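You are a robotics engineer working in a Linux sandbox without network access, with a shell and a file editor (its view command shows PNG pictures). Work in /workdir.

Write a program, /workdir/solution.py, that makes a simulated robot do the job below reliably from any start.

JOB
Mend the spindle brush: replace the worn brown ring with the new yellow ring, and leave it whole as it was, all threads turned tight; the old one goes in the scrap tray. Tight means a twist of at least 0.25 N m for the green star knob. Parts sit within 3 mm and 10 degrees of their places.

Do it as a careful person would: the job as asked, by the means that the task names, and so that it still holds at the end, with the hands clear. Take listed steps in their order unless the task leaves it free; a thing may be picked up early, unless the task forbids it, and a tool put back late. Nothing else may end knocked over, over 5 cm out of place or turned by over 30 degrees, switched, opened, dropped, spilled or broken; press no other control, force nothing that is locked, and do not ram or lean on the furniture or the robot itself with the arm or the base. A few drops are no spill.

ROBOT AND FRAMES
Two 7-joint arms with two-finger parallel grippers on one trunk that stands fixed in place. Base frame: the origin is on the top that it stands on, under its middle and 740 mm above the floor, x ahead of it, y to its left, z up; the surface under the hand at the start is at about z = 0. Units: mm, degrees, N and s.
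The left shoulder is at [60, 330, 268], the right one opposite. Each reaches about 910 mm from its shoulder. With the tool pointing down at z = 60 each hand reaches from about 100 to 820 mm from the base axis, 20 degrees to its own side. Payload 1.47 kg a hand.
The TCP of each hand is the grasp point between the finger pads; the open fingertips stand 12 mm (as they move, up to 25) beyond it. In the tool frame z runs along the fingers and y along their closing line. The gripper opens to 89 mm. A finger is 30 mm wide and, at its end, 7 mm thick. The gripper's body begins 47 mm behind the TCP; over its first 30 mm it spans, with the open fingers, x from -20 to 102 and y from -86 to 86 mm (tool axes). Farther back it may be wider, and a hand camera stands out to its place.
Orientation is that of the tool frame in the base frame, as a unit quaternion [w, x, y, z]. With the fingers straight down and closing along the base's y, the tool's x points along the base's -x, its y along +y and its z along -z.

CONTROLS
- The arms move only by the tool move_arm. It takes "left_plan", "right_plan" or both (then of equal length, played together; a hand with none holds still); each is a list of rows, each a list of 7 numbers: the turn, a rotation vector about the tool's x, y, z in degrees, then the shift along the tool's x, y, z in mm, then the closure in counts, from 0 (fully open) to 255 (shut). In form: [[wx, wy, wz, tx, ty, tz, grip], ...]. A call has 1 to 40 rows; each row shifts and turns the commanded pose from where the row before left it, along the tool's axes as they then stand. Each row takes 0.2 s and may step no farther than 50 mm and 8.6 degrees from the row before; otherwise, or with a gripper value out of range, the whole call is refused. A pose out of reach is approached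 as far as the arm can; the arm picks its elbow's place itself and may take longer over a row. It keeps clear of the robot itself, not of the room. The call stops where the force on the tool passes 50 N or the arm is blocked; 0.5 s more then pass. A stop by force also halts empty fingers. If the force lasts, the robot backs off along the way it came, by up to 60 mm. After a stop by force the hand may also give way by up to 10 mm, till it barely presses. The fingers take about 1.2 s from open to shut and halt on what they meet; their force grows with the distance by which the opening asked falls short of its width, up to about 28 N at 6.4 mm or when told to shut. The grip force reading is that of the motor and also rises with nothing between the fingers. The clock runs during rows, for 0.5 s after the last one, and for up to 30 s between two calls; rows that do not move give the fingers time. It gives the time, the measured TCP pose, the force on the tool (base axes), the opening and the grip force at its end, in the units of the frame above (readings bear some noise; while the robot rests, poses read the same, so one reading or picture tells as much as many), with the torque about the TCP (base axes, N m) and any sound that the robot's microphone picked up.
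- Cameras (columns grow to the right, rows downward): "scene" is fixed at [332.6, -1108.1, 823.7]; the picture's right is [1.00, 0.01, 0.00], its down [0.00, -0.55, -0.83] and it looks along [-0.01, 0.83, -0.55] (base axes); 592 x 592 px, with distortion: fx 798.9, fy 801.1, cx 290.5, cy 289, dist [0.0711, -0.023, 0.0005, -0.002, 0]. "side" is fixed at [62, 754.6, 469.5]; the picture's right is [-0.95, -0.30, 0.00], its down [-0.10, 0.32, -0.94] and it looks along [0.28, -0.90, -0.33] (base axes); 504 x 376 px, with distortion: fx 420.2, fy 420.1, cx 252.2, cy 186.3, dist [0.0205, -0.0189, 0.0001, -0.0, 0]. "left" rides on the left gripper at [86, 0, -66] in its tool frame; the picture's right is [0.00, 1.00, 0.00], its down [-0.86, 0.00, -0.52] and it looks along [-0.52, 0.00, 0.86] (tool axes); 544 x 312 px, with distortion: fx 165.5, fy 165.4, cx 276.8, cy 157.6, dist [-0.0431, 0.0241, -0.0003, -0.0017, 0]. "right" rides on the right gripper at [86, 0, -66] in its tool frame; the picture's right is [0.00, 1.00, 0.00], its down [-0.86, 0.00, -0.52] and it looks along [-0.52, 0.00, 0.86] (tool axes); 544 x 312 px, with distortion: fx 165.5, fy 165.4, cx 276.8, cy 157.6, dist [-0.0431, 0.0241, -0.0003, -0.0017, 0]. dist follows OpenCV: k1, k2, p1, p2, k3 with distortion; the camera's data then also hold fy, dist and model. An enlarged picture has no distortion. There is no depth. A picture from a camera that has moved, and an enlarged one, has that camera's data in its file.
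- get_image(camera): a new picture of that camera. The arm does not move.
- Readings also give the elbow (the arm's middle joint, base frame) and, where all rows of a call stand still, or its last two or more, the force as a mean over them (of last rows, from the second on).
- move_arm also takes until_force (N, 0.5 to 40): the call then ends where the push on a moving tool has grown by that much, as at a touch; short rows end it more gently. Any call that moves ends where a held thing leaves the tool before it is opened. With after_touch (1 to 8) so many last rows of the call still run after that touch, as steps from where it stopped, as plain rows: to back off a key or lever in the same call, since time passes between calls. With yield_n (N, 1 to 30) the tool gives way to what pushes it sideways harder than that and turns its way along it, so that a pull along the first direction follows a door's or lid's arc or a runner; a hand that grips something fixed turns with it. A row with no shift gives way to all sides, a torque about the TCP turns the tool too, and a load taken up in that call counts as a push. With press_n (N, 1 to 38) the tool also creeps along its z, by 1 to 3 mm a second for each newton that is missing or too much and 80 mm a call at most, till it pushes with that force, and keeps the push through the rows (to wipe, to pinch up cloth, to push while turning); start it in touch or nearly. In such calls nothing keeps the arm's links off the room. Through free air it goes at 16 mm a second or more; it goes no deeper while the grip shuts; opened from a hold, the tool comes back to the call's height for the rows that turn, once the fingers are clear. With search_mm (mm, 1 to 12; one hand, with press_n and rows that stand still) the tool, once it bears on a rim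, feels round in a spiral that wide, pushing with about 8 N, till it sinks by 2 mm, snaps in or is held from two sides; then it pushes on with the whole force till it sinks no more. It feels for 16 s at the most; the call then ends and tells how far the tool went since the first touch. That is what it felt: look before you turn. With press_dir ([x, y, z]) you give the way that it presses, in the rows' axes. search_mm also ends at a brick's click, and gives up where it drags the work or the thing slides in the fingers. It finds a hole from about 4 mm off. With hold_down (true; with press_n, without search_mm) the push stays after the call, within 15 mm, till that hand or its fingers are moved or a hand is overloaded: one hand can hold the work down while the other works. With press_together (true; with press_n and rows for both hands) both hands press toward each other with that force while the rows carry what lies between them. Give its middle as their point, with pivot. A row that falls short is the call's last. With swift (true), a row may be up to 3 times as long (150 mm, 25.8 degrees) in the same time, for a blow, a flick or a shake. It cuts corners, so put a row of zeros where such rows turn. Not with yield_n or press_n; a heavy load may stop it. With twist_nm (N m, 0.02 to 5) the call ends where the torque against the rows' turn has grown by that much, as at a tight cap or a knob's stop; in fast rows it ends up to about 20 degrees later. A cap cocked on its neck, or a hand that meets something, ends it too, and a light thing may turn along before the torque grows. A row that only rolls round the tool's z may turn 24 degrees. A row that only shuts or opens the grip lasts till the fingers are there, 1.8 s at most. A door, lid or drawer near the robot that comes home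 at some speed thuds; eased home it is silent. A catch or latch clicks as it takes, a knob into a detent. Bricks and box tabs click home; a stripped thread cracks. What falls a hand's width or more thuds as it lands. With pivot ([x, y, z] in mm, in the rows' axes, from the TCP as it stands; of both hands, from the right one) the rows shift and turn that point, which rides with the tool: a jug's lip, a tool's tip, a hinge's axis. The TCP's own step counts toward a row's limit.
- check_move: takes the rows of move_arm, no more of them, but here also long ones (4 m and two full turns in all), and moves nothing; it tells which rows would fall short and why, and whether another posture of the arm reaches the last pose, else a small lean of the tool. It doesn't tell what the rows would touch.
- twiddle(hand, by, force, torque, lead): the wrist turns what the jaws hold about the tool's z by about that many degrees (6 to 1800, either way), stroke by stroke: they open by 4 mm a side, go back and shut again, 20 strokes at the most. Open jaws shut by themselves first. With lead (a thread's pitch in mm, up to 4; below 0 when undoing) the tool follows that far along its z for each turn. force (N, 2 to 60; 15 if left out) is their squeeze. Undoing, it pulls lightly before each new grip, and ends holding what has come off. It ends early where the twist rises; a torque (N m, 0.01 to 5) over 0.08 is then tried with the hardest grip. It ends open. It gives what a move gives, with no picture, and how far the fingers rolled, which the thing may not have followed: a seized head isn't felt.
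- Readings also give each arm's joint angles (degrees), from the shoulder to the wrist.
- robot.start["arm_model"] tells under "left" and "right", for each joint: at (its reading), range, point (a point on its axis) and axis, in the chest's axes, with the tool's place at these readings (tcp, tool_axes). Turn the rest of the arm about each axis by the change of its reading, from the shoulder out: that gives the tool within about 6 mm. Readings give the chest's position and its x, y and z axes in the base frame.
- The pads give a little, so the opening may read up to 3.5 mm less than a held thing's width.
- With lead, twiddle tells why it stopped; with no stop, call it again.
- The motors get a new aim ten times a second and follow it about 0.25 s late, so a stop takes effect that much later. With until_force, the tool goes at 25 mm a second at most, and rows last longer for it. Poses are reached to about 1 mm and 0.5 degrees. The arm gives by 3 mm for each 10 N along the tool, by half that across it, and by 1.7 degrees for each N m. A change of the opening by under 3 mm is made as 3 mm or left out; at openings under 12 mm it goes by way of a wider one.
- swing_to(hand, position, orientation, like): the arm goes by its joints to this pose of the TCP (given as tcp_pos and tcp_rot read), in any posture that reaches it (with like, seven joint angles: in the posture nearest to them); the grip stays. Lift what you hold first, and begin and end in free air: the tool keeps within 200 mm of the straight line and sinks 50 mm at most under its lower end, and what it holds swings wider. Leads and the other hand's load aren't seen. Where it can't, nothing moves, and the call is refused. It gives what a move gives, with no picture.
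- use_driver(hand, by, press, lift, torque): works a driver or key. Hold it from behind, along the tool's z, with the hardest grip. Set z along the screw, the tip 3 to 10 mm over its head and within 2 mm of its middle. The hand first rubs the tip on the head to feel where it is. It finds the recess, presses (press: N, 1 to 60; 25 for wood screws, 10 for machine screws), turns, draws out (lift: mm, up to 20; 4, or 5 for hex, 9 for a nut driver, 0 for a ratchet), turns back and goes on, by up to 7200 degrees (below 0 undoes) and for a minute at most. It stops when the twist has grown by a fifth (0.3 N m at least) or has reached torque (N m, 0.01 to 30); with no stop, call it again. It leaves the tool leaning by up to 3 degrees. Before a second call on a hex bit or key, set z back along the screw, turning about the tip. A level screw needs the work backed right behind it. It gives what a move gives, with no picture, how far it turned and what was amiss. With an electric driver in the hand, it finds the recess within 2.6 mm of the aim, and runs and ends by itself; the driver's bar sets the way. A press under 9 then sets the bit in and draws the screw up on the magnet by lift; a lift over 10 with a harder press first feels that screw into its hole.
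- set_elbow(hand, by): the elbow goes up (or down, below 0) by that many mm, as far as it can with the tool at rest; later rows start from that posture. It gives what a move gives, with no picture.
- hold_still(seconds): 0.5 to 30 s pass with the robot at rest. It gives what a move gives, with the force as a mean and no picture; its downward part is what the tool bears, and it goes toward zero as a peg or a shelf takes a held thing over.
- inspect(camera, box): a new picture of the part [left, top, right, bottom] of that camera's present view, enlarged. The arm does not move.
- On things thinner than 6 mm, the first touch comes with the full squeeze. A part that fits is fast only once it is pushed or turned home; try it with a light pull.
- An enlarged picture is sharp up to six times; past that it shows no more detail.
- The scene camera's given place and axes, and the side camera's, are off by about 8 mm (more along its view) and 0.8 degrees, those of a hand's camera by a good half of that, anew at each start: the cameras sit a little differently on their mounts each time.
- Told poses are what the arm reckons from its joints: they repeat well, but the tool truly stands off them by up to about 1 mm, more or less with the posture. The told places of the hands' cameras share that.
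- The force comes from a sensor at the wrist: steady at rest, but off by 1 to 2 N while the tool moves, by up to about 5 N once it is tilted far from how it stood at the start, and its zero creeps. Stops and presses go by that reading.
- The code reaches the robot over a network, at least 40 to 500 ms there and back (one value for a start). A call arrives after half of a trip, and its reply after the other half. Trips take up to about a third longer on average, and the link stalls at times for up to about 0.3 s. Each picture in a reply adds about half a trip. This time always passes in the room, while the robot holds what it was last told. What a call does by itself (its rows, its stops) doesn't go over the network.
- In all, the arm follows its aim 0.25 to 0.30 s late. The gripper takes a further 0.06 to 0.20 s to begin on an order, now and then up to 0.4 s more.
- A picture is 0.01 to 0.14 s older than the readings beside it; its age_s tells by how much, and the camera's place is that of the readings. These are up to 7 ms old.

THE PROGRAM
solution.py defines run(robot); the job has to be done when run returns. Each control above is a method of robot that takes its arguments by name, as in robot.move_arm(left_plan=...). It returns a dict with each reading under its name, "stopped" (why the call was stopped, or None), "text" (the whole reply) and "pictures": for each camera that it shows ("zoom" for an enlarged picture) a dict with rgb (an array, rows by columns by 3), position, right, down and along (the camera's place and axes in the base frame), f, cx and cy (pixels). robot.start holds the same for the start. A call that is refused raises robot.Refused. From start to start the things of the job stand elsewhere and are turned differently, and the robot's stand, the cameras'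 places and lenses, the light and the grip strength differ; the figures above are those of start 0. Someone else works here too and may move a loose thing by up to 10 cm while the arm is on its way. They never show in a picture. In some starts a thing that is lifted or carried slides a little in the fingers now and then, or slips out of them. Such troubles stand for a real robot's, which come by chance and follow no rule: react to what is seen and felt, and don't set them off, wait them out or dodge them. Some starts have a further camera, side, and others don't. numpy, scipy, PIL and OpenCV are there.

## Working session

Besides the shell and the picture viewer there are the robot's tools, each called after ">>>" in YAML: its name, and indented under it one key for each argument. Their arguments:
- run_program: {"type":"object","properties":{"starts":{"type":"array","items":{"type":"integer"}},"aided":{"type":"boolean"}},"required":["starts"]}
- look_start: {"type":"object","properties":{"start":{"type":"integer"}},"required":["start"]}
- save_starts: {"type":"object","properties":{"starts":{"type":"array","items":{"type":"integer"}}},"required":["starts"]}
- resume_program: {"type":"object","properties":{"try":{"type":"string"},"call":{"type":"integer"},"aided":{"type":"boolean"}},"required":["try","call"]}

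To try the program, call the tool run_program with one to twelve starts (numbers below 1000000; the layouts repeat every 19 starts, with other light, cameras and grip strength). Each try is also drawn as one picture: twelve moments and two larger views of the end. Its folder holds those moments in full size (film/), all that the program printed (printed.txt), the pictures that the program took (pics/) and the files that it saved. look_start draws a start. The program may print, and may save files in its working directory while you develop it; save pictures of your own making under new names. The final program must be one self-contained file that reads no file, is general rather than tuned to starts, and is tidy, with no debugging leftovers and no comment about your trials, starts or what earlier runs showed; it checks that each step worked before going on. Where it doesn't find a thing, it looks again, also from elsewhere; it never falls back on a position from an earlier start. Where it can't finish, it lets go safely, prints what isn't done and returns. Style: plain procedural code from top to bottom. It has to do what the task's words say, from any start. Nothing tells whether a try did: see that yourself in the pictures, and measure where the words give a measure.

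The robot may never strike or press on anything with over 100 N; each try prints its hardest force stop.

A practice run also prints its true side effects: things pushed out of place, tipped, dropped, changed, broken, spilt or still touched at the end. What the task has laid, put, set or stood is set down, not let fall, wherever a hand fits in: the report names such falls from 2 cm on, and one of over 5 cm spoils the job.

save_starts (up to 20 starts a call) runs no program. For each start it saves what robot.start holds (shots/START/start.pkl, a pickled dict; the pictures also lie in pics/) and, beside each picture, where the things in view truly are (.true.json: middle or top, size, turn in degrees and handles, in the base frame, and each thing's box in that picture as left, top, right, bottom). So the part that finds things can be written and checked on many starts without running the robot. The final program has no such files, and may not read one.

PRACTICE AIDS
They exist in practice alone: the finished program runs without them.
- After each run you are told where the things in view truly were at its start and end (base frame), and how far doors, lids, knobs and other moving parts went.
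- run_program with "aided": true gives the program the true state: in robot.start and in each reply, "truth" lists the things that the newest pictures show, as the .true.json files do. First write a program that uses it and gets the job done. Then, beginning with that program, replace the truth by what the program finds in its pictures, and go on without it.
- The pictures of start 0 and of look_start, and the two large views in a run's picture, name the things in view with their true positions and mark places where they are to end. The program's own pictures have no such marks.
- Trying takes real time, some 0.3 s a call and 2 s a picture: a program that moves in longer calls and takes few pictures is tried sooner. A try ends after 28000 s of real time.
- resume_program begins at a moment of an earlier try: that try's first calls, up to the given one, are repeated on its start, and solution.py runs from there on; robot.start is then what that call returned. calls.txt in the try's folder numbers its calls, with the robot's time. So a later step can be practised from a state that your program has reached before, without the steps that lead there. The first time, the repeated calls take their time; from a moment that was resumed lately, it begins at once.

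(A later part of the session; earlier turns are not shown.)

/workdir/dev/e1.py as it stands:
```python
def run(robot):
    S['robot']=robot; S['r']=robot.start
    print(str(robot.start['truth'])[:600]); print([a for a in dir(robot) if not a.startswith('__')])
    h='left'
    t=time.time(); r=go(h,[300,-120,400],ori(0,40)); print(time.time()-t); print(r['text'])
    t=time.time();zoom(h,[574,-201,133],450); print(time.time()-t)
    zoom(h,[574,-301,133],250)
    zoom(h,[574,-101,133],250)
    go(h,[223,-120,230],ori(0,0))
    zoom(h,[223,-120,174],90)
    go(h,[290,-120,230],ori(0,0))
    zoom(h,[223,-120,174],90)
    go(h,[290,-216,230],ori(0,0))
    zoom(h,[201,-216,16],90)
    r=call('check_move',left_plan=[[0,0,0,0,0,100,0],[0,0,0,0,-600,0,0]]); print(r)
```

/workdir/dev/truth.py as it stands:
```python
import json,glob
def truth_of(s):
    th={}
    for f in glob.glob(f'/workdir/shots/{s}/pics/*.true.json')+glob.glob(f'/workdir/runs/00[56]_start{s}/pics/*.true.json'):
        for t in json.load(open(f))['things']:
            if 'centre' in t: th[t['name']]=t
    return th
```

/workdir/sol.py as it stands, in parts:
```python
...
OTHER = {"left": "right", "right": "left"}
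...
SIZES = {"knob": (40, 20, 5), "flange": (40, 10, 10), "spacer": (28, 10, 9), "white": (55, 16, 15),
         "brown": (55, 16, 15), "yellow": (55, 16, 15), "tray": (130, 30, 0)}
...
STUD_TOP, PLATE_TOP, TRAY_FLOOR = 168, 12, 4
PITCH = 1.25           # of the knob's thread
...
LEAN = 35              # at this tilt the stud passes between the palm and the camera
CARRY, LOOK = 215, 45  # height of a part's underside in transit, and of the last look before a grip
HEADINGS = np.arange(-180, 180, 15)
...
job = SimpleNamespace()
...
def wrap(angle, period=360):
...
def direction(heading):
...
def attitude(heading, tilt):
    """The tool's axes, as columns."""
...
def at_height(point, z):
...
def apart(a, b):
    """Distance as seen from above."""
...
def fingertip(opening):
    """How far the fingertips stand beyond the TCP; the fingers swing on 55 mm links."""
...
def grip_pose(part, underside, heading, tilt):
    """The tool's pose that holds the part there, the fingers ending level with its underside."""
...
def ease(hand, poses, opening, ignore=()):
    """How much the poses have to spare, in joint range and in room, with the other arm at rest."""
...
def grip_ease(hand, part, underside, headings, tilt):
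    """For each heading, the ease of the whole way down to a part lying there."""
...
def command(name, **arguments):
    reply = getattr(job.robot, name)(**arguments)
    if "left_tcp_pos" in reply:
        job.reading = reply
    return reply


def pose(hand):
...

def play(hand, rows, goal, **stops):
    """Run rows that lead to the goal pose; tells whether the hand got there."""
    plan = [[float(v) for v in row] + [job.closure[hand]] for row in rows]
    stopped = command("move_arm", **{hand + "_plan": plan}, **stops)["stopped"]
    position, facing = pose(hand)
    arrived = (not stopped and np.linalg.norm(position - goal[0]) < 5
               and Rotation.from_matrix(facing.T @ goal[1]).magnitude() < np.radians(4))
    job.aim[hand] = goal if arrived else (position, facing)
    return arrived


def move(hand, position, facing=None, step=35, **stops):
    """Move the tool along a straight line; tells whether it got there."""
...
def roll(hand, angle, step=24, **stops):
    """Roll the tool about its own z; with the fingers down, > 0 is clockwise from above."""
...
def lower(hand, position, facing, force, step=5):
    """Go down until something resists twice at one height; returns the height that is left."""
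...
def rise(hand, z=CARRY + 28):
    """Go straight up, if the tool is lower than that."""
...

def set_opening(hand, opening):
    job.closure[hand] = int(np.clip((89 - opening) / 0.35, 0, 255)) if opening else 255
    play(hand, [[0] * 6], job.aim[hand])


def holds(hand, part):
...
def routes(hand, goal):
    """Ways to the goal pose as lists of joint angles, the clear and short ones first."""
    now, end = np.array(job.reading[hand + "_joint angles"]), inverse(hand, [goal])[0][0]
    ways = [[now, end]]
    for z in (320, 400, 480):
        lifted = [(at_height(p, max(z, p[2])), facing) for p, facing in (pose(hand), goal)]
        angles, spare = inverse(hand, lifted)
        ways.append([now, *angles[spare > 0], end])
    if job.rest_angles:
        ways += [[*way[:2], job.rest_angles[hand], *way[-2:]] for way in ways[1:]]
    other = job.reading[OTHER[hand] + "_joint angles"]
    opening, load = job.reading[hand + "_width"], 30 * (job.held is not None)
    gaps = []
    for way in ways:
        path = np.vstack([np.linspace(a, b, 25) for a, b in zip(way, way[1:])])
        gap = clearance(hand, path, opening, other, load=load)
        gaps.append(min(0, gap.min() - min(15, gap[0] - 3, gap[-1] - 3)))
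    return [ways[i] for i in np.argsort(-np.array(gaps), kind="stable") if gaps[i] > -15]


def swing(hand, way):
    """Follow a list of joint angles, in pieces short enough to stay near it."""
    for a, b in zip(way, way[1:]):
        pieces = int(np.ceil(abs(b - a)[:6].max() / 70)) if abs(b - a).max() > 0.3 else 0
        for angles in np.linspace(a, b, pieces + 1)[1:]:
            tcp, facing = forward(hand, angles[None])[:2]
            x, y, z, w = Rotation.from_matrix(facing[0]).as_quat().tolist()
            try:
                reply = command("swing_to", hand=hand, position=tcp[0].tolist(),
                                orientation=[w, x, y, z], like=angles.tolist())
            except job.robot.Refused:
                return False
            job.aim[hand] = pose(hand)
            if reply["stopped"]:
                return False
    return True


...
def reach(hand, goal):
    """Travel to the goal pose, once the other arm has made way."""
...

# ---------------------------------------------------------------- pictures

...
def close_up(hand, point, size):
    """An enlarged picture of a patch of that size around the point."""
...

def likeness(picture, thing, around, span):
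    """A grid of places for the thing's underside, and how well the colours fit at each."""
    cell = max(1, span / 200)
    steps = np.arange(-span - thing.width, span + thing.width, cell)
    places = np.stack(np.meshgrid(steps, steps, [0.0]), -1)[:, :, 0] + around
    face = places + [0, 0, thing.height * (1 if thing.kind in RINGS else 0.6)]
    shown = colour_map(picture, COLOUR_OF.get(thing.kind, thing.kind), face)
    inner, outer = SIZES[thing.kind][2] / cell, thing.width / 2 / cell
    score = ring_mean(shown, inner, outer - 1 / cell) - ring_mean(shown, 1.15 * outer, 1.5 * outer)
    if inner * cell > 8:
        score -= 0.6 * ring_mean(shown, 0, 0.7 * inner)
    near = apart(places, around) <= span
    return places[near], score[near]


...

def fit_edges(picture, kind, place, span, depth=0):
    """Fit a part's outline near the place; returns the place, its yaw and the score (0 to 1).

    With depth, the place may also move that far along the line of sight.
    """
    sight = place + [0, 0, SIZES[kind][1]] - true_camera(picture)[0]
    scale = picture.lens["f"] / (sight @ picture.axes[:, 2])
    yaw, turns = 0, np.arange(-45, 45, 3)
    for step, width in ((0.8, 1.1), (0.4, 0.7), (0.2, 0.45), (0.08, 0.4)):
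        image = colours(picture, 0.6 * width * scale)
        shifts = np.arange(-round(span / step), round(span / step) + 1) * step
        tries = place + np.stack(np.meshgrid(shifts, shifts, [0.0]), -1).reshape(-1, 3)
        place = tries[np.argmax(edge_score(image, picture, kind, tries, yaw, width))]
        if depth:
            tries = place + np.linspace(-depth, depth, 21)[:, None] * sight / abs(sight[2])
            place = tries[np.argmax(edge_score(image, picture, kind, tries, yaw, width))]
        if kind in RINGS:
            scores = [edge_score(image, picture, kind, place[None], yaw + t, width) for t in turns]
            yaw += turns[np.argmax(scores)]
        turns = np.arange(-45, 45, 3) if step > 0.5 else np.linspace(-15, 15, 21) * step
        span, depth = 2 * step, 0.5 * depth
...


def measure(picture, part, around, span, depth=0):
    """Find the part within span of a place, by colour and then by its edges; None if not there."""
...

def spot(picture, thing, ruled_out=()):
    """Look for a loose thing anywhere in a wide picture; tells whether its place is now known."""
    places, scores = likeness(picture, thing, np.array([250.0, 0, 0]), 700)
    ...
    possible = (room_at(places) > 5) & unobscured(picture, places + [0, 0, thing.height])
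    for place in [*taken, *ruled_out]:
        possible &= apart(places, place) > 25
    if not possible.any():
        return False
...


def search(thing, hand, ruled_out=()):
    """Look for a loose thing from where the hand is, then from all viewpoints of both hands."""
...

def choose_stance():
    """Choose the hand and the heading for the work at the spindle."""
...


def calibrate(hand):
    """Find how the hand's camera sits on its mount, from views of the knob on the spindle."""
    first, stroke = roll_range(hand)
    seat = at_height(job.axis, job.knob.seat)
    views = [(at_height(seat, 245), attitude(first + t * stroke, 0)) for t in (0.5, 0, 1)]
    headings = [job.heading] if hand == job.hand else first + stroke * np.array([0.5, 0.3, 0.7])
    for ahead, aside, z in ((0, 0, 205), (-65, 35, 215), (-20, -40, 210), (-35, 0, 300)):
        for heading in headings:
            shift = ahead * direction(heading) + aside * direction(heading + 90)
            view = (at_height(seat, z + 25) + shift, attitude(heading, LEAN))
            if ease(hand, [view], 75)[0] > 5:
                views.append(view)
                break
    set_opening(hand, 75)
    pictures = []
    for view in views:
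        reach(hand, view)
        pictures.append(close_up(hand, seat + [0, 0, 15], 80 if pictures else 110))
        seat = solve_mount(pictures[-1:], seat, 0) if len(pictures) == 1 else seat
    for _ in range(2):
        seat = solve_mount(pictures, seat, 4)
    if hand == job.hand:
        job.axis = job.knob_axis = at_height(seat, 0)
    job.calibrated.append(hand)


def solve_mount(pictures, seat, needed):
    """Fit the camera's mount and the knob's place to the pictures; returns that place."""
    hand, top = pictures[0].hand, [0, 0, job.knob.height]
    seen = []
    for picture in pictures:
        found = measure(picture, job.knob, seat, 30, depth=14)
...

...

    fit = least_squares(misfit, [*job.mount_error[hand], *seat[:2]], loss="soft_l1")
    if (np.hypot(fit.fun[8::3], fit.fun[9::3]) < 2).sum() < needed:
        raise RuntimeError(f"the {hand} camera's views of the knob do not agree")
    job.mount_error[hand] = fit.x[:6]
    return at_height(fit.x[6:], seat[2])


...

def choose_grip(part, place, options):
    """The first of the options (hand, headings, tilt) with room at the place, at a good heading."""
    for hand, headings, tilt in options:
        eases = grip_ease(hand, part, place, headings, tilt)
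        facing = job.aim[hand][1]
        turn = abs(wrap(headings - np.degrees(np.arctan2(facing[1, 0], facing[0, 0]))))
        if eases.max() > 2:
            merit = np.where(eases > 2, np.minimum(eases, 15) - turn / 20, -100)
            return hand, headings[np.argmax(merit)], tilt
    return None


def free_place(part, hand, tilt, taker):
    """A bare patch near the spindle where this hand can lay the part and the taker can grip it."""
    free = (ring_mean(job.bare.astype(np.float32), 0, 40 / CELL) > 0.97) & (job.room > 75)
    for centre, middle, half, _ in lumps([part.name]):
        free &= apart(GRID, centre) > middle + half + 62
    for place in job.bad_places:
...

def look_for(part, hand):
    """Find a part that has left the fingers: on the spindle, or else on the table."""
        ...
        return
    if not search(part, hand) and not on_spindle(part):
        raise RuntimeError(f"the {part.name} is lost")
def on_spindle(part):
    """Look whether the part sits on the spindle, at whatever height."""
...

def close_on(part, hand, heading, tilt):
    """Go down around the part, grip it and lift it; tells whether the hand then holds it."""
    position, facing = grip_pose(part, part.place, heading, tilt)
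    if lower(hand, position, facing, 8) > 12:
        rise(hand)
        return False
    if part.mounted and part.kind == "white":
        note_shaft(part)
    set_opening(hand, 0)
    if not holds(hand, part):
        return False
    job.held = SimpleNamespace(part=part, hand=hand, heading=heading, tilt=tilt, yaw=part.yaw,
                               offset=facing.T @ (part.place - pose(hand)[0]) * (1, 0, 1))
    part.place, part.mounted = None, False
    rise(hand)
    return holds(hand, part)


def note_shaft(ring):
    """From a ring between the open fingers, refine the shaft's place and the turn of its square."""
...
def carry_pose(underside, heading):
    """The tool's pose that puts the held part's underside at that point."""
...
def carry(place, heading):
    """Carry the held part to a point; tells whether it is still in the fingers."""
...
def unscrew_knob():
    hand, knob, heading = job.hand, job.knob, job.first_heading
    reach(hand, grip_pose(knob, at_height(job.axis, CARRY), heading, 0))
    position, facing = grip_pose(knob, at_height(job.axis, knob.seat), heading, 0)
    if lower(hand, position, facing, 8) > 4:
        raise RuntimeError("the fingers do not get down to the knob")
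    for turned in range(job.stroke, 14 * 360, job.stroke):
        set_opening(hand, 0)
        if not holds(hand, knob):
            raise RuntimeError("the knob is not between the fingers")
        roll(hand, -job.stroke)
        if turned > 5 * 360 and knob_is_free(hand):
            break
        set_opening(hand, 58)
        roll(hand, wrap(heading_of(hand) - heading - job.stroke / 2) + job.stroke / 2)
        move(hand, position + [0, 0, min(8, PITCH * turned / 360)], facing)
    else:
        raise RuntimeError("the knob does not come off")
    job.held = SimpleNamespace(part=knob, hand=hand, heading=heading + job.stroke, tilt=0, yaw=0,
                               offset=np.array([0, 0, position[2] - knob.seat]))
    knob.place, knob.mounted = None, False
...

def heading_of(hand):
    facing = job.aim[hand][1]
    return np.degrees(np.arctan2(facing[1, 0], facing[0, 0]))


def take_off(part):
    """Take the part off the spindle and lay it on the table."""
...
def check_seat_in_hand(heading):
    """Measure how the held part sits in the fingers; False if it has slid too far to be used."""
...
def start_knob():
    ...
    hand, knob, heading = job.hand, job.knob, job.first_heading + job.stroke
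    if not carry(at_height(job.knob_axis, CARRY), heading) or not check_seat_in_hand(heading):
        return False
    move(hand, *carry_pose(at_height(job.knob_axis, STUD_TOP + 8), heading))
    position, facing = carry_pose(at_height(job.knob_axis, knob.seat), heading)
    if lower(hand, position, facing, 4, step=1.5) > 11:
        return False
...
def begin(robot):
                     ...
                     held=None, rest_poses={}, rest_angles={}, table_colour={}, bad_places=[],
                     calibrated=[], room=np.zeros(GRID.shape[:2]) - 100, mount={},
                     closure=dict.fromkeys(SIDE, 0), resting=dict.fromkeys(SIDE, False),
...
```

View /tmp/a.png

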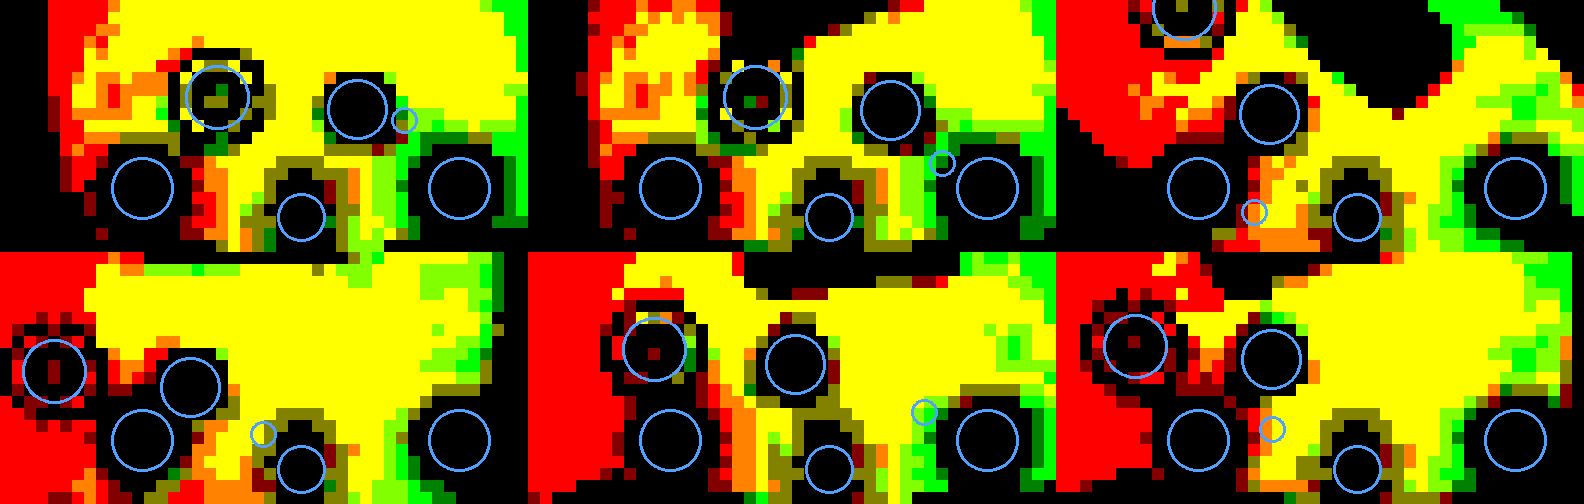

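```bash
cd /workdir; cat > dev/ed.py <<'E'
import re
class Ed:
    def __init__(s): s.t=open('/workdir/sol.py').read()
    def rep(s,a,b):
        assert s.t.count(a)==1,(s.t.count(a),a); s.t=s.t.replace(a,b)
    def fn(s,name,new):
        m=re.search(r'^def %s\(.*?(?=^\n\n(def |# ---)|\Z)'%name,s.t,re.S|re.M); assert m,name
        s.t=s.t[:m.start()]+(new.strip('\n')+'\n' if new else '')+s.t[m.end()+(0 if new else 2):]
    def save(s): compile(s.t,'sol','exec'); open('/workdir/sol.py','w').write(s.t)
E
python3 - <<'E'
exec(open('dev/ed.py').read()); e=Ed()
e.fn('calibrate','''
def calibrate(hand):
    """Find how the hand's camera sits on its mount, from views of the knob on the spindle."""
    seat, pictures, used = at_height(job.axis, job.knob.seat), [], []
    for tilt, ahead, aside, z in ((0, 0, 0, 240),) * 3 + (
            (LEAN, 0, 0, 235), (LEAN, -65, 35, 240), (LEAN, -20, -40, 235), (LEAN, -35, 0, 325)):
        views = [(at_height(seat, z) + ahead * direction(h) + aside * direction(h + 90),
                  attitude(h, tilt)) for h in HEADINGS]
        if tilt:
            merit = -abs(wrap(HEADINGS - (job.heading if hand == job.hand else heading_of(hand))))
        else:
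            merit = np.min([abs(wrap(HEADINGS - h)) for h in used or [job.heading]], axis=0)
            merit = -abs(merit - 120)
        free = ease(hand, views, 75) > 10
        if not free.any():
            continue
        index = np.argmax(np.where(free, merit, -999))
        reach(hand, views[index])
        if not pictures:
            set_opening(hand, 75)
        pictures.append(close_up(hand, seat + [0, 0, 15], 80 if pictures else 110))
        used.append(HEADINGS[index])
    for _ in range(2):
        seat, agreeing = solve_mount(pictures, seat) if pictures else (seat, 0)
    if agreeing >= 4:
        job.axis = at_height(seat, 0)
    elif hand == job.hand:
        raise RuntimeError("the views of the knob do not agree")
    else:
        job.mount_error[hand] = np.zeros(6)
''')
e.rep('def solve_mount(pictures, seat, needed):\n    """Fit the camera\'s mount and the knob\'s place to the pictures; returns that place."""','def solve_mount(pictures, seat):\n    """Fit the camera\'s mount and the knob\'s place; returns it and how many pictures agree."""')
e.rep('''    if (np.hypot(fit.fun[8::3], fit.fun[9::3]) < 2).sum() < needed:
        raise RuntimeError(f"the {hand} camera's views of the knob do not agree")
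''','')
e.rep("    return at_height(fit.x[6:], seat[2])\n","    return at_height(fit.x[6:], seat[2]), (np.hypot(fit.fun[8::3], fit.fun[9::3]) < 2).sum()\n")
e.fn('choose_grip','''
def choose_grip(part, place, options):
    """The first of the options (hand, headings, tilt) with good room at the place, else with any."""
    rated = {}
    for needed in (7, 2):
        for index, (hand, headings, tilt) in enumerate(options):
            if index not in rated:
                rated[index] = grip_ease(hand, part, place, headings, tilt)
                for tried, grip in job.blocked_grips:
                    if apart(tried, place) < 15 and grip[::2] == (hand, tilt):
                        rated[index][abs(wrap(headings - grip[1])) < 10] = 0
            eases = rated[index]
            if eases.max() > needed:
                merit = np.minimum(eases, 15) - abs(wrap(headings - heading_of(hand))) / 40
                return hand, headings[np.argmax(np.where(eases > needed, merit, -99))], tilt
    return None
''')
e.fn('heading_of','')
e.rep('''def play(hand, rows''','''def heading_of(hand):
    facing = job.aim[hand][1]
    return np.degrees(np.arctan2(facing[1, 0], facing[0, 0]))


def play(hand, rows''')
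e.rep('def spot(picture, thing, ruled_out=()):','def spot(picture, thing, misses=()):')
e.rep('''    for place in [*taken, *ruled_out]:
        possible &= apart(places, place) > 25
''','''    possible &= sum(apart(places, place) < 25 for place in [*taken, *taken, *misses]) < 2
''')
e.t=e.t.replace('ruled_out','misses')
e.fn('close_on','''
def close_on(part, hand, heading, tilt):
    """Go down around the part, grip it and lift it; tells whether the hand then holds it."""
    position, facing = grip_pose(part, part.place, heading, tilt)
    if lower(hand, position, facing, 8) > 12 or apart(pose(hand)[0], position) > 4:
        job.blocked_grips.append((part.place, (hand, heading, tilt)))
        return False
    if part.mounted and part.kind == "white":
        note_shaft(part)
    set_opening(hand, 0)
    if not holds(hand, part):
        return False
    job.held = SimpleNamespace(part=part, hand=hand, heading=heading, tilt=tilt, yaw=part.yaw,
                               offset=facing.T @ (part.place - pose(hand)[0]) * (1, 0, 1))
    part.place, part.mounted = None, False
    rise(hand)
    return holds(hand, part)
''')
e.fn('take','''
def approach(part, grip):
    """Bring the open hand down to just above the part; False if the arm does not get there."""
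    hand, heading, tilt = grip
    try:
        reach(hand, grip_pose(part, at_height(part.place, CARRY), heading, tilt))
    except RuntimeError:
        return False
    job.closure[hand] = closure_for(part.width + 20)
    z, step = (185, 8) if part.mounted else (LOOK, 35)
    return move(hand, *grip_pose(part, at_height(part.place, z), heading, tilt), step=step)


def take(part, wanted):
    """Lift the part from wherever it is, with the grip that wanted(part) names if there is room."""
    misses = []
    others = [(h, HEADINGS, tilt) for tilt in (LEAN, 15, 0) for h in (job.hand, OTHER[job.hand])]
    for _ in range(15):
        if not part.mounted:
            grip = choose_grip(part, part.place, [wanted(part)] + others)
        elif part.kind == "knob":
            grip = (job.hand, job.first_heading, 0)
        else:
            grip = (job.hand, job.heading, LEAN)
        if not grip:
            raise RuntimeError(f"there is no room to grip the {part.name}")
        hand, heading, tilt = grip
        planned = part.place
        if not approach(part, grip):
            job.blocked_grips.append((planned, grip))
            continue
        if not part.mounted:
            found = measure(close_up(hand, planned + [0, 0, part.height], 110), part, planned, 35)
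            if not found:
                misses.append(planned)
                look_for(part, hand, misses)
                continue
            part.place, part.yaw = found
            grip = choose_grip(part, part.place, [wanted(part), (hand, np.array([heading]), tilt)])
            if (not grip or grip[::2] != (hand, tilt) or abs(wrap(grip[1] - heading)) > 10
                    or apart(part.place, planned) > 15):
                continue
            heading = grip[1]
            move(hand, *grip_pose(part, at_height(part.place, 30), heading, tilt))
        if close_on(part, hand, heading, tilt):
            return
        look_for(part, hand)
    raise RuntimeError(f"the {part.name} cannot be picked up")
''')
e.rep('def look_for(part, hand):','def look_for(part, hand, misses=()):')
e.rep('if not search(part, hand) and not on_spindle(part):','if not search(part, hand, misses) and not on_spindle(part):')
e.fn('set_opening','''
def closure_for(opening):
    return int(np.clip((89 - opening) / 0.35, 0, 255)) if opening else 255


def set_opening(hand, opening):
    job.closure[hand] = closure_for(opening)
    play(hand, [[0] * 6], job.aim[hand])
''')
e.rep('''    hand, knob, heading = job.hand, job.knob, job.first_heading
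    reach(hand, grip_pose(knob, at_height(job.axis, CARRY), heading, 0))
    position, facing = grip_pose(knob, at_height(job.axis, knob.seat), heading, 0)
    if lower(hand, position, facing, 8) > 4:
        raise RuntimeError("the fingers do not get down to the knob")
    for turned in range(job.stroke, 14 * 360, job.stroke):
        set_opening(hand, 0)
''','''    hand, knob, heading = job.hand, job.knob, job.first_heading
    job.knob_axis = job.axis
    reach(hand, grip_pose(knob, at_height(job.axis, CARRY), heading + job.stroke, 0))
    position, facing = grip_pose(knob, knob.place, heading + job.stroke, 0)
    if lower(hand, position, facing, 8) > 4:
        raise RuntimeError("the fingers do not get down to the knob")
    seen = measure(close_up(hand, knob.place + [0, 0, knob.height], 70), knob, knob.place, 6)
    job.knob_sight = seen[0] if seen else job.axis
    for turned in range(job.stroke, 14 * 360, job.stroke):
        roll(hand, wrap(heading_of(hand) - heading - job.stroke / 2) + job.stroke / 2)
        position[2] += PITCH * job.stroke / 360 * (job.stroke < turned < 7 * 360)
        move(hand, position, attitude(heading, 0))
        set_opening(hand, 0)
''')
e.rep('''        set_opening(hand, 58)
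        roll(hand, wrap(heading_of(hand) - heading - job.stroke / 2) + job.stroke / 2)
        move(hand, position + [0, 0, min(8, PITCH * turned / 360)], facing)
''','''        set_opening(hand, 58)
''')
e.rep("offset=np.array([0, 0, position[2] - knob.seat]))","offset=np.array([0, 0, fingertip(knob.width) + 3]))")
e.rep('''    if not carry(at_height(job.knob_axis, CARRY), heading) or not check_seat_in_hand(heading):
        return False
    move(hand, *carry_pose(at_height(job.knob_axis, STUD_TOP + 8), heading))
    position, facing = carry_pose(at_height(job.knob_axis, knob.seat), heading)
''','''    if not carry(at_height(job.knob_sight, CARRY), heading) or not check_seat_in_hand(heading):
        return False
    move(hand, *carry_pose(at_height(job.knob_sight, STUD_TOP + 8), heading))
    position, facing = carry_pose(at_height(job.knob_sight, knob.seat), heading)
''')
e.rep("calibrated=[], ","blocked_grips=[], ")
e.save()
E
cat > dev/hooks.py <<'E'


# ======================= development hooks (not part of the program)
import time as _time, functools as _ft, traceback as _tb
np.set_printoptions(precision=1, suppress=True, linewidth=250)
_log = open('log.txt', 'w'); _depth = [0]; _truth = {}
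def _w(*a):
    print('%6.1f %s' % (job.reading['clock'] if hasattr(job,'reading') else 0, ' ' * _depth[0]), *a, file=_log, flush=True)
def _s(v):
    if isinstance(v, SimpleNamespace): return getattr(v, 'name', 'pic')
    if isinstance(v, np.ndarray): return str(np.round(v, 1)) if v.size < 9 and v.ndim<2 else '_'
    if isinstance(v, (tuple, list)): return '(' + ','.join(_s(x) for x in v[:4]) + ')'
    if isinstance(v, (float, np.floating)): return '%.2f' % v
    return '' if callable(v) else str(v)
def _wrap(name, enter=True, extra=None):
    f = globals()[name]
    @_ft.wraps(f)
    def g(*a, **k):
        if enter: _w('>', name, *map(_s, a))
        _depth[0] += 1
        try: r = f(*a, **k)
        except Exception as e:
            _w('!', name, repr(e)); raise
        finally: _depth[0] -= 1
        if r is not None or extra or not enter: _w('<', name, *([] if enter else map(_s, a)), '=', _s(r), extra(a, r) if extra else '')
        return r
    globals()[name] = g
_command = command; _n = [0]
def command(name, **k):
    _n[0] += 1
    try: r = _command(name, **k)
    except job.robot.Refused as e:
        _w('REFUSED', _n[0], name, str(e)[:200]); raise
    if 'truth' in r and r.get('pictures'): _truth['t'] = r['truth']
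    h = k.get('hand') or k.get('camera') or ('left' if 'left_plan' in k else 'right')
    if name in ('move_arm', 'swing_to'):
        _w('.', _n[0], name[:2], h[0], np.array(r[h + '_tcp_pos']), 'F', np.array(r[h + '_force']), 'Mz', r[h + '_moment'][2], 'w', r[h + '_width'], 'J', *np.round(r[h + '_joint angles']).astype(int), (r['stopped'] or '')[:110], *[l for l in r['text'].split('\n') if 'sound' in l or 'heard' in l])
    else: _w('.', _n[0], name)
    return r
def _vs(kind, place):
    key = {'knob': 'knob', 'flange': 'flange', 'spacer': 'spacer'}.get(kind, kind)
    c = [t for t in _truth.get('t', []) if key in t['name'] and 'centre' in t]
    if not c: return ''
    t = min(c, key=lambda t: np.linalg.norm(np.array(t['centre']) - place - [0, 0, SIZES[kind][1] / 2]))
    return 'ERR %s yaw %s tilt %s' % (place + [0, 0, SIZES[kind][1] / 2] - t['centre'], t['yaw'], t.get('tilt'))
for _f in 'survey take lay_aside scrap put_on slide_on start_knob tighten_knob unscrew_knob search look_for on_spindle look_at_tray set_down give_up_grip rest'.split(): _wrap(_f)
for _f in 'choose_grip free_place lower check_seat_in_hand knob_is_free measure'.split(): _wrap(_f, False)
_wrap('spot', False, lambda a, r: _s(a[1].place))
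_wrap('likeness', False, lambda a, r: '%.2f %s' % (r[1].max(), r[0][r[1].argmax()]))
_wrap('fit_edges', False, lambda a, r: _vs(a[1], r[0]))
_wrap('calibrate', True, lambda a, r: '%s %s' % (job.mount_error[a[0]], job.axis))
_wrap('solve_mount', False)
_wrap('note_shaft', False, lambda a, r: '%s %.1f' % (job.axis, job.shaft_yaw))
_wrap('choose_stance', False, lambda a, r: (job.hand, job.heading, job.first_heading, job.stroke))
_run = run
def run(robot):
    try: _run(robot)
    except Exception: _w(_tb.format_exc()); raise
    _w('END')
E
cat > dev/build.sh <<'E'
cd /workdir; cat sol.py dev/hooks.py "$@" > solution.py; python3 -c "import ast;ast.parse(open('solution.py').read())"
E
sh dev/build.sh; python3 dev/off1.py 0 2 7 9 11 13 | cut -c1-200
```

```text
0 [ 225. -118.] [2. 2.] [1. 0.] [250. 174.] right 150 -105 315 315 Y [None, 120] T [-180, -180] 2.0
2 [ 222. -127.] [-1. -7.] [ -3. -12.] [250. 154.] left -150 135 315 315 Y [None, -75] T [-165, -165] 2.0
7 [213. 182.] [-1.  0.] [4. 2.] [435. 360.] left 75 165 315 180 Y [15, 135] T [165, 105] 2.0
9 [171. 230.] [-2.  0.] [ 4. -2.] [204. 514.] left -165 -165 270 -15 Y [-165, -165] T [-180, None] 2.0
11 [219.  71.] [-4. -9.] [-4. -8.] [250. 364.] left -150 150 315 315 Y [-180, -180] T [150, 135] 2.0
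13 [285. 251.] [ 0. -1.] [11. -1.] [519. 416.] left 90 -180 315 225 Y [-180, -180] T [165, None] 2.0
```

>>> run_program:
  starts: [1,3]
  aided: true

```text
start 1: the program ran to its end; ended at 440 s after 222 calls; force stops 0; side effects: brush spacer2 is still touched; picture: runs/009_start1/film.png
truly, at the start (base frame, mm): black ring middle [223.0, -120.0, 32.0], turned -90.0 degrees; black ring middle [223.0, -120.0, 58.0], turned -90.0 degrees; yellow ring middle [259.0, -17.0, 8.0], turned -35.0 degrees; red spacer middle [223.0, -120.0, 97.0], turned -90.0 degrees; white ring middle [223.0, -120.0, 110.0], turned -90.0 degrees; red spacer middle [223.0, -120.0, 123.0], turned -90.0 degrees; white ring middle [223.0, -120.0, 136.0], turned -90.0 degrees; silver flange middle [223.0, -120.0, 149.0], turned -90.0 degrees; green star knob middle [223.0, -120.0, 164.0], turned -90.0 degrees; worn brown ring middle [223.0, -120.0, 84.0], turned -90.0 degrees; brush scrap top [250.0, 165.0, 4.0], turned -87.0 degrees; leaflet middle [556.0, -96.0, 133.0], turned -100.0 degrees
truly, at the end (base frame, mm): black ring middle [223.0, -120.0, 32.0], turned -90.0 degrees; black ring middle [223.0, -120.0, 58.0], turned -90.0 degrees; red spacer middle [223.0, -120.0, 71.0], turned -90.0 degrees; yellow ring middle [223.0, -120.0, 84.0], turned -91.0 degrees; red spacer middle [34.0, -145.0, 456.0], turned -60.0 degrees; white ring middle [353.0, 1.0, 8.0], turned -90.0 degrees; red spacer middle [354.0, -80.0, 5.0], turned -60.0 degrees; white ring middle [144.0, -17.0, 8.0], turned -60.0 degrees; silver flange middle [272.0, -241.0, 5.0], turned -90.0 degrees; green star knob middle [336.0, -176.0, 10.0], turned -46.0 degrees; worn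 brown ring middle [245.0, 164.0, 12.0], turned -90.0 degrees; brush scrap top [250.0, 165.0, 4.0], turned -87.0 degrees
Not finished: the right arm finds no clear way.

start 3: the program ran to its end; ended at 375 s after 192 calls; force stops 0; side effects: brush ring2 is still touched; picture: runs/009_start3/film.png
truly, at the start (base frame, mm): black ring middle [223.0, 130.0, 32.0], turned -90.0 degrees; black ring middle [223.0, 130.0, 58.0], turned -90.0 degrees; red spacer middle [223.0, 130.0, 71.0], turned -90.0 degrees; yellow ring middle [274.0, -61.0, 8.0], turned 77.0 degrees; red spacer middle [223.0, 130.0, 97.0], turned -90.0 degrees; white ring middle [223.0, 130.0, 110.0], turned -90.0 degrees; red spacer middle [223.0, 130.0, 123.0], turned -90.0 degrees; white ring middle [223.0, 130.0, 136.0], turned -90.0 degrees; silver flange middle [223.0, 130.0, 149.0], turned -90.0 degrees; green star knob middle [223.0, 130.0, 164.0], turned -90.0 degrees; worn brown ring middle [223.0, 130.0, 84.0], turned -90.0 degrees; brush scrap top [250.0, 415.0, 4.0], turned -87.0 degrees; leaflet middle [581.0, 30.0, 133.0], turned -88.0 degrees
truly, at the end (base frame, mm): black ring middle [223.0, 130.0, 32.0], turned -90.0 degrees; black ring middle [223.0, 130.0, 58.0], turned -90.0 degrees; red spacer middle [223.0, 130.0, 71.0], turned -90.0 degrees; yellow ring middle [274.0, -61.0, 461.0], turned 78.0 degrees; red spacer middle [64.0, 128.0, 5.0], turned -150.0 degrees; white ring middle [192.0, 1.0, 8.0], turned -91.0 degrees; red spacer middle [352.0, 145.0, 5.0], turned -90.0 degrees; white ring middle [319.0, 48.0, 8.0], turned -89.0 degrees; silver flange middle [144.0, 224.0, 5.0], turned -90.0 degrees; green star knob middle [304.0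, 223.0, 10.0], turned -132.0 degrees; worn brown ring middle [249.0, 418.0, 12.0], turned -45.0 degrees; brush scrap top [250.0, 415.0, 4.0], turned -87.0 degrees
Not finished: the left arm finds no clear way.
```

```bash
cd /workdir; head -125 runs/009_start1/log.txt | cut -c1-210; echo ...; tail -22 runs/009_start1/log.txt | cut -c1-260; tail -14 runs/009_start3/log.txt | cut -c1-260
```

```text
   0.0  > survey
   1.9   . 1 mo l [384.9  72.9 449.7] F [ 0.  -0.1  0. ] Mz 0.0 w 0.0 J 36 -8 2 89 0 99 -142 
   4.0   . 2 mo r [ 338.3 -316.1  396.1] F [ 0.1 -0.1  0. ] Mz 0.0 w 0.0 J 78 -57 -36 118 -31 110 -135 
   5.5   . 3 sw l [260.  189.8 449.6] F [-2.2 -0.5  0. ] Mz -0.02 w 0.0 J 19 -19 -1 100 17 126 -145 
   7.7   . 4 sw r [ 260.4 -190.   450.1] F [-0.2 -0.2 -0.1] Mz -0.02 w 0.0 J 19 -19 -1 100 17 126 -145 
   7.7   . 5 get_image
   7.7   . 6 get_image
   7.7   < likeness pic knob [250.   0. 154.] 600 = (_,_) 0.79 [ 219. -133.  154.]
   7.7   < likeness pic knob [250.   0. 154.] 600 = (_,_) 0.98 [ 225. -124.  154.]
   7.7    < likeness pic scrap tray [250.   0.   0.] 700 = (_,_) 0.90 [253.  160.5   0. ]
   7.7   < spot pic scrap tray = True [253.  160.5   0. ]
   7.7    < likeness pic yellow ring [250.   0.   0.] 700 = (_,_) 0.87 [258.  -23.5   0. ]
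   7.7   < spot pic yellow ring = True [258.  -23.5   0. ]
   7.7  < choose_stance = None ('left', np.int64(-180), np.int64(135), np.int64(315))
   7.7  > calibrate right
   7.7   > rest left
  13.8    . 7 sw l [340.7 330.4 449.6] F [-0.1 -0.1 -0.1] Mz 0.0 w 0.0 J 0 -32 0 109 0 103 0 
  19.8   . 8 sw r [ 222.  -124.3  240.1] F [-0.2  0.3  0. ] Mz 0.0 w 0.0 J 49 -44 2 151 2 73 110 
  21.7   . 9 mo r [ 222.1 -124.3  240.1] F [-0.1  0.2  0. ] Mz 0.0 w 74.9 J 49 -44 2 151 2 73 110 
  21.7   . 10 inspect
  21.7   > rest left
  27.7   . 11 sw r [ 222.2 -123.9  239.5] F [0.  0.  0.2] Mz 0.0 w 74.9 J 53 -44 -1 151 0 72 -128 
  27.7   . 12 inspect
  27.7   > rest left
  31.3   . 13 sw r [ 222.2 -124.   239.8] F [-0.1 -0.1  0.1] Mz 0.0 w 74.9 J 50 -44 2 151 1 72 -9 
  31.3   . 14 inspect
  31.3   > rest left
  33.9   . 15 sw r [ 221.5 -123.8  235.5] F [-0.1  0.1 -0.1] Mz 0.0 w 74.9 J 29 -68 -1 171 34 63 -73 
  33.9   . 16 inspect
  33.9   > rest left
  35.9   . 17 sw r [ 205.  -195.8  240.5] F [0.3 0.5 0. ] Mz 0.04 w 74.9 J -2 -65 0 165 34 91 -109 
  35.9   . 18 inspect
  35.9   > rest left
  37.7   . 19 sw r [ 265.5 -133.   234.9] F [0.  0.1 0.2] Mz 0.0 w 74.9 J 19 -45 -1 158 37 69 -101 
  37.7   . 20 inspect
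  37.7   > rest left
  39.5   . 21 sw r [ 230.8 -158.1  324.5] F [ 0.1  0.1 -0.3] Mz 0.02 w 74.9 J 12 -56 -1 150 34 89 -95 
  39.5   . 22 inspect
  39.5     < likeness pic knob [ 222. -124.  154.] 30 = (_,_) 0.98 [ 224. -118.  154.]
  39.5     < fit_edges pic knob [ 224. -118.  154.] 5 14 = ([ 222.6 -116.3  149.1],0,0.67) ERR [-0.4  3.7 -4.9] yaw -90.0 tilt 0
  39.5    < measure pic knob [ 222. -124.  154.] 30 = ([ 222.6 -116.3  149.1],0) 
  39.5     < likeness pic knob [ 222. -124.  154.] 30 = (_,_) 0.98 [ 225. -121.  154.]
  39.5     < fit_edges pic knob [ 225. -121.  154.] 5 14 = ([ 219.5 -121.3  158.9],0,0.61) ERR [-3.5 -1.3  4.9] yaw -90.0 tilt 0
  39.5    < measure pic knob [ 222. -124.  154.] 30 = ([ 219.5 -121.3  158.9],0) 
  39.5     < likeness pic knob [ 222. -124.  154.] 30 = (_,_) 0.97 [ 222. -121.  154.]
  39.5     < fit_edges pic knob [ 222. -121.  154.] 5 14 = ([ 220.9 -122.8  149.6],0,0.68) ERR [-2.1 -2.8 -4.4] yaw -90.0 tilt 0
  39.5    < measure pic knob [ 222. -124.  154.] 30 = ([ 220.9 -122.8  149.6],0) 
  39.5     < likeness pic knob [ 222. -124.  154.] 30 = (_,_) 1.00 [ 222. -121.  154.]
  39.5     < fit_edges pic knob [ 222. -121.  154.] 5 14 = ([ 221.9 -119.9  156.3],0,0.65) ERR [-1.1  0.1  2.3] yaw -90.0 tilt 0
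  39.5    < measure pic knob [ 222. -124.  154.] 30 = ([ 221.9 -119.9  156.3],0) 
  39.5     < likeness pic knob [ 222. -124.  154.] 30 = (_,_) 1.00 [ 223. -121.  154.]
  39.5     < fit_edges pic knob [ 223. -121.  154.] 5 14 = ([ 220.9 -125.1  162.8],0,0.67) ERR [-2.1 -5.1  8.8] yaw -90.0 tilt 0
  39.5    < measure pic knob [ 222. -124.  154.] 30 = ([ 220.9 -125.1  162.8],0) 
  39.5     < likeness pic knob [ 222. -124.  154.] 30 = (_,_) 1.00 [ 223. -121.  154.]
  39.5     < fit_edges pic knob [ 223. -121.  154.] 5 14 = ([ 225.5 -119.4  161.2],0,0.65) ERR [2.5 0.6 7.2] yaw -90.0 tilt 0
  39.5    < measure pic knob [ 222. -124.  154.] 30 = ([ 225.5 -119.4  161.2],0) 
  39.5     < likeness pic knob [ 222. -124.  154.] 30 = (_,_) 1.00 [ 223. -121.  154.]
  39.5     < fit_edges pic knob [ 223. -121.  154.] 5 14 = ([ 222.1 -121.5  160.8],0,0.63) ERR [-0.9 -1.5  6.8] yaw -90.0 tilt 0
  39.5    < measure pic knob [ 222. -124.  154.] 30 = ([ 222.1 -121.5  160.8],0) 
  39.5   < solve_mount (pic,pic,pic,pic) [ 222. -124.  154.] = ([ 223.3 -120.4  154. ],7) 
  39.5     < likeness pic knob [ 223.3 -120.4  154. ] 30 = (_,_) 0.97 [ 223.3 -119.4  154. ]
  39.5     < fit_edges pic knob [ 223.3 -119.4  154. ] 5 14 = ([ 222.7 -118.4  151.2],0,0.67) ERR [-0.3  1.6 -2.8] yaw -90.0 tilt 0
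  39.5    < measure pic knob [ 223.3 -120.4  154. ] 30 = ([ 222.7 -118.4  151.2],0) 
  39.5     < likeness pic knob [ 223.3 -120.4  154. ] 30 = (_,_) 0.97 [ 224.3 -120.4  154. ]
  39.5     < fit_edges pic knob [ 224.3 -120.4  154. ] 5 14 = ([ 217.5 -120.4  161.2],0,0.61) ERR [-5.5 -0.4  7.2] yaw -90.0 tilt 0
  39.5    < measure pic knob [ 223.3 -120.4  154. ] 30 = ([ 217.5 -120.4  161.2],0) 
  39.5     < likeness pic knob [ 223.3 -120.4  154. ] 30 = (_,_) 0.96 [ 223.3 -121.4  154. ]
  39.5     < fit_edges pic knob [ 223.3 -121.4  154. ] 5 14 = ([ 222.7 -121.6  151.5],0,0.68) ERR [-0.3 -1.6 -2.5] yaw -90.0 tilt 0
  39.5    < measure pic knob [ 223.3 -120.4  154. ] 30 = ([ 222.7 -121.6  151.5],0) 
  39.5     < likeness pic knob [ 223.3 -120.4  154. ] 30 = (_,_) 1.00 [ 223.3 -121.4  154. ]
  39.5     < fit_edges pic knob [ 223.3 -121.4  154. ] 5 14 = ([ 223.1 -119.5  159.6],0,0.65) ERR [0.1 0.5 5.6] yaw -90.0 tilt 0
  39.5    < measure pic knob [ 223.3 -120.4  154. ] 30 = ([ 223.1 -119.5  159.6],0) 
  39.5     < likeness pic knob [ 223.3 -120.4  154. ] 30 = (_,_) 1.00 [ 223.3 -119.4  154. ]
  39.5     < fit_edges pic knob [ 223.3 -119.4  154. ] 5 14 = ([ 221.4 -124.3  166.6],0,0.68) ERR [-1.6 -4.3 12.6] yaw -90.0 tilt 0
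  39.5    < measure pic knob [ 223.3 -120.4  154. ] 30 = ([ 221.4 -124.3  166.6],0) 
  39.5     < likeness pic knob [ 223.3 -120.4  154. ] 30 = (_,_) 1.00 [ 223.3 -120.4  154. ]
  39.5     < fit_edges pic knob [ 223.3 -120.4  154. ] 5 14 = ([ 226.3 -119.2  163.1],0,0.65) ERR [3.3 0.8 9.1] yaw -90.0 tilt 0
  39.5    < measure pic knob [ 223.3 -120.4  154. ] 30 = ([ 226.3 -119.2  163.1],0) 
  39.5     < likeness pic knob [ 223.3 -120.4  154. ] 30 = (_,_) 1.00 [ 224.3 -120.4  154. ]
  39.5     < fit_edges pic knob [ 224.3 -120.4  154. ] 5 14 = ([ 223.2 -120.5  163.3],0,0.63) ERR [ 0.2 -0.5  9.3] yaw -90.0 tilt 0
  39.5    < measure pic knob [ 223.3 -120.4  154. ] 30 = ([ 223.2 -120.5  163.3],0) 
  39.5   < solve_mount (pic,pic,pic,pic) [ 223.3 -120.4  154. ] = ([ 223.4 -120.4  154. ],7) 
  39.5  < calibrate = None [ 0.1 -0.3 -3.1  0.1  0.3 -0.4] [ 223.4 -120.4    0. ]
  39.5  > calibrate left
  39.5   > rest right
  46.6    . 23 sw r [ 257.5 -528.6  449.5] F [-0.1 -0.2  0.1] Mz 0.0 w 74.9 J -43 -32 -1 109 -1 103 1 
  48.4   . 24 sw l [385.5 101.9 359.4] F [-0.2  0.  -0.3] Mz -0.01 w 0.0 J 35 -15 0 111 0 84 5 
  49.9   . 25 sw l [ 221.8 -120.9  239.3] F [-0.2 -0.2 -0.4] Mz 0.0 w 0.0 J 63 2 7 113 0 66 11 
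  52.0   . 26 mo l [ 223.1 -120.3  240.1] F [-0.1 -0.1 -0.3] Mz -0.01 w 75.2 J 63 1 7 113 0 65 10 
  52.0   . 27 inspect
  52.0   > rest right
  55.7   . 28 sw l [ 223.2 -120.5  239.9] F [ 0.1 -0.1 -0.2] Mz 0.0 w 75.2 J 59 1 11 114 0 65 -110 
  55.7   . 29 inspect
  55.7   > rest right
  61.7   . 30 sw l [ 223.3 -120.2  240. ] F [-0.1  0.  -0.1] Mz 0.0 w 75.2 J 57 1 13 114 0 65 130 
  61.7   . 31 inspect
  61.7   > rest right
  68.3   . 32 sw l [ 223.6 -120.1  235.2] F [-2.4 -0.7 -0.4] Mz -0.07 w 75.2 J 52 16 5 99 27 87 -130 
  68.3   . 33 inspect
  68.3   > rest right
  70.1   . 34 sw l [ 288.2 -156.   240. ] F [-2.7 -0.6 -0.6] Mz -0.05 w 75.2 J 49 30 5 78 25 95 -129 
  70.1   . 35 inspect
  70.1   > rest right
  71.9   . 36 sw l [243.3 -79.9 235.3] F [-2.5 -0.7 -0.3] Mz -0.06 w 75.2 J 47 12 5 104 26 88 -134 
  71.9   . 37 inspect
  71.9   > rest right
  73.7   . 38 sw l [ 258.8 -120.2  325.2] F [-2.7 -0.7 -0.5] Mz -0.08 w 75.2 J 50 19 3 80 27 103 -126 
  73.7   . 39 inspect
  73.7     < likeness pic knob [ 223.4 -120.4  154. ] 30 = (_,_) 0.91 [ 224.4 -118.4  154. ]
  73.7     < fit_edges pic knob [ 224.4 -118.4  154. ] 5 14 = ([ 227.1 -122.9  159.1],0,0.68) ERR [ 4.1 -2.9  5.1] yaw -90.0 tilt 0
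  73.7    < measure pic knob [ 223.4 -120.4  154. ] 30 = ([ 227.1 -122.9  159.1],0) 
  73.7     < likeness pic knob [ 223.4 -120.4  154. ] 30 = (_,_) 0.91 [ 223.4 -122.4  154. ]
  73.7     < fit_edges pic knob [ 223.4 -122.4  154. ] 5 14 = ([ 212.  -122.4  167.8],0,0.61) ERR [-11.   -2.4  13.8] yaw -90.0 tilt 0
  73.7    < measure pic knob [ 223.4 -120.4  154. ] 30 = ([ 212.  -122.4  167.8],0) 
  73.7     < likeness pic knob [ 223.4 -120.4  154. ] 30 = (_,_) 0.89 [ 220.4 -119.4  154. ]
  73.7     < fit_edges pic knob [ 220.4 -119.4  154. ] 5 14 = ([ 223.5 -115.6  159.8],0,0.68) ERR [0.5 4.4 5.8] yaw -90.0 tilt 0
  73.7    < measure pic knob [ 223.4 -120.4  154. ] 30 = ([ 223.5 -115.6  159.8],0) 
  73.7     < likeness pic knob [ 223.4 -120.4  154. ] 30 = (_,_) 0.99 [ 225.4 -123.4  154. ]
  73.7     < fit_edges pic knob [ 225.4 -123.4  154. ] 5 14 = ([ 220.9 -123.5  169.4],0,0.64) ERR [-2.1 -3.5 15.4] yaw -90.0 tilt 0
  73.7    < measure pic knob [ 223.4 -120.4  154. ] 30 = ([ 220.9 -123.5  169.4],0) 
  73.7     < likeness pic knob [ 223.4 -120.4  154. ] 30 = (_,_) 0.98 [ 220.4 -120.4  154. ]
  73.7     < fit_edges pic knob [ 220.4 -120.4  154. ] 5 14 = ([ 222.9 -122.4  162.8],0,0.66) ERR [-0.1 -2.4  8.8] yaw -90.0 tilt 0
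  73.7    < measure pic knob [ 223.4 -120.4  154. ] 30 = ([ 222.9 -122.4  162.8],0) 
  73.7     < likeness pic knob [ 223.4 -120.4  154. ] 30 = (_,_) 0.99 [ 223.4 -126.4  154. ]
  73.7     < fit_edges pic knob [ 223.4 -126.4  154. ] 5 14 = ([ 221.9 -119.8  172.2],0,0.66) ERR [-1.1  0.2 18.2] yaw -90.0 tilt 0
...
 425.0    . 211 mo r [  26.7 -142.5   58.2] F [0.2 0.  0.6] Mz 0.01 w 47.9 J 124 -13 0 164 -26 59 158 
 427.1     . 212 mo r [  25.9 -142.8   28.6] F [ 0.4 -0.1  1.2] Mz 0.01 w 47.9 J 122 -5 0 164 -29 52 162 
 427.1    < lower right [  28.  -142.9   29.4] _ 8 = -0.80 
 428.6    . 213 mo r [  25.6 -142.5   29.2] F [0.2 0.9 3.3] Mz 0.02 w 26.9 J 122 -5 0 164 -29 52 162 
 432.3    . 214 mo r [  27.5 -142.6  243.2] F [0.3 0.1 0.7] Mz 0.0 w 26.9 J 126 -37 2 148 -20 97 144 
 432.3   > lay_aside left
 432.3     < choose_grip lower spacer [  32. -144.    0.] ((right,_,35)) = (right,-150,35) 
 432.3    < free_place lower spacer right 35 left = ([  32. -144.    0.],-150) 
 432.3    > set_down [  32. -144.    0.] -150
 432.3     > rest left
 435.3     . 215 sw r [  27.6 -143.1  320.5] F [ 0.5 -0.1  0.6] Mz 0.0 w 26.9 J 125 -38 3 136 -20 109 140 
 435.3     REFUSED 216 swing_to it found no way there; nothing moved
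 436.6     . 217 sw r [  27.6 -142.9  320.3] F [ 0.5 -0.1  0.7] Mz 0.0 w 26.9 J 125 -38 3 136 -20 109 140 
 436.6     REFUSED 218 swing_to it found no way there; nothing moved
 438.0     . 219 sw r [  27.1 -142.8  399.8] F [0.3 0.1 0.4] Mz -0.01 w 26.9 J 121 -35 6 122 -21 119 134 
 438.0     REFUSED 220 swing_to it found no way there; nothing moved
 439.6     . 221 sw r [  27.3 -143.   480.1] F [ 0.2 -0.2  0.5] Mz 0.02 w 26.9 J 123 -30 5 105 -24 131 130 
 439.6     REFUSED 222 swing_to it found no way there; nothing moved
 439.6     ! set_down RuntimeError('the right arm finds no clear way')
 439.6    ! lay_aside RuntimeError('the right arm finds no clear way')
 439.6   ! put_on RuntimeError('the right arm finds no clear way')
 439.6  END
 366.0    . 184 mo l [275.5 -61.6  27.1] F [0.3 0.4 0.3] Mz 0.03 w 55.7 J 42 24 6 125 44 50 -138 
 369.9    . 185 mo l [276.  -61.1 242.8] F [ 0.3  0.5 -0.2] Mz 0.03 w 55.7 J 40 1 5 117 34 76 -120 
 369.9   > slide_on 0
 369.9    > rest right
 369.9    REFUSED 186 swing_to it found no way there; nothing moved
 371.5    . 187 sw l [276.  -61.2 319.9] F [ 0.1  0.6 -0.5] Mz 0.05 w 55.7 J 39 -1 5 108 34 86 -114 
 371.5    REFUSED 188 swing_to it found no way there; nothing moved
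 373.0    . 189 sw l [275.7 -61.1 400.5] F [0.5 0.4 0. ] Mz 0.02 w 55.7 J 38 -1 5 95 33 97 -108 
 373.0    REFUSED 190 swing_to it found no way there; nothing moved
 374.6    . 191 sw l [275.4 -60.7 479.4] F [ 0.   0.3 -0.2] Mz 0.03 w 55.7 J 37 3 5 77 35 109 -101 
 374.6    REFUSED 192 swing_to it found no way there; nothing moved
 374.6    ! slide_on RuntimeError('the left arm finds no clear way')
 374.6   ! put_on RuntimeError('the left arm finds no clear way')
 374.6  END
```

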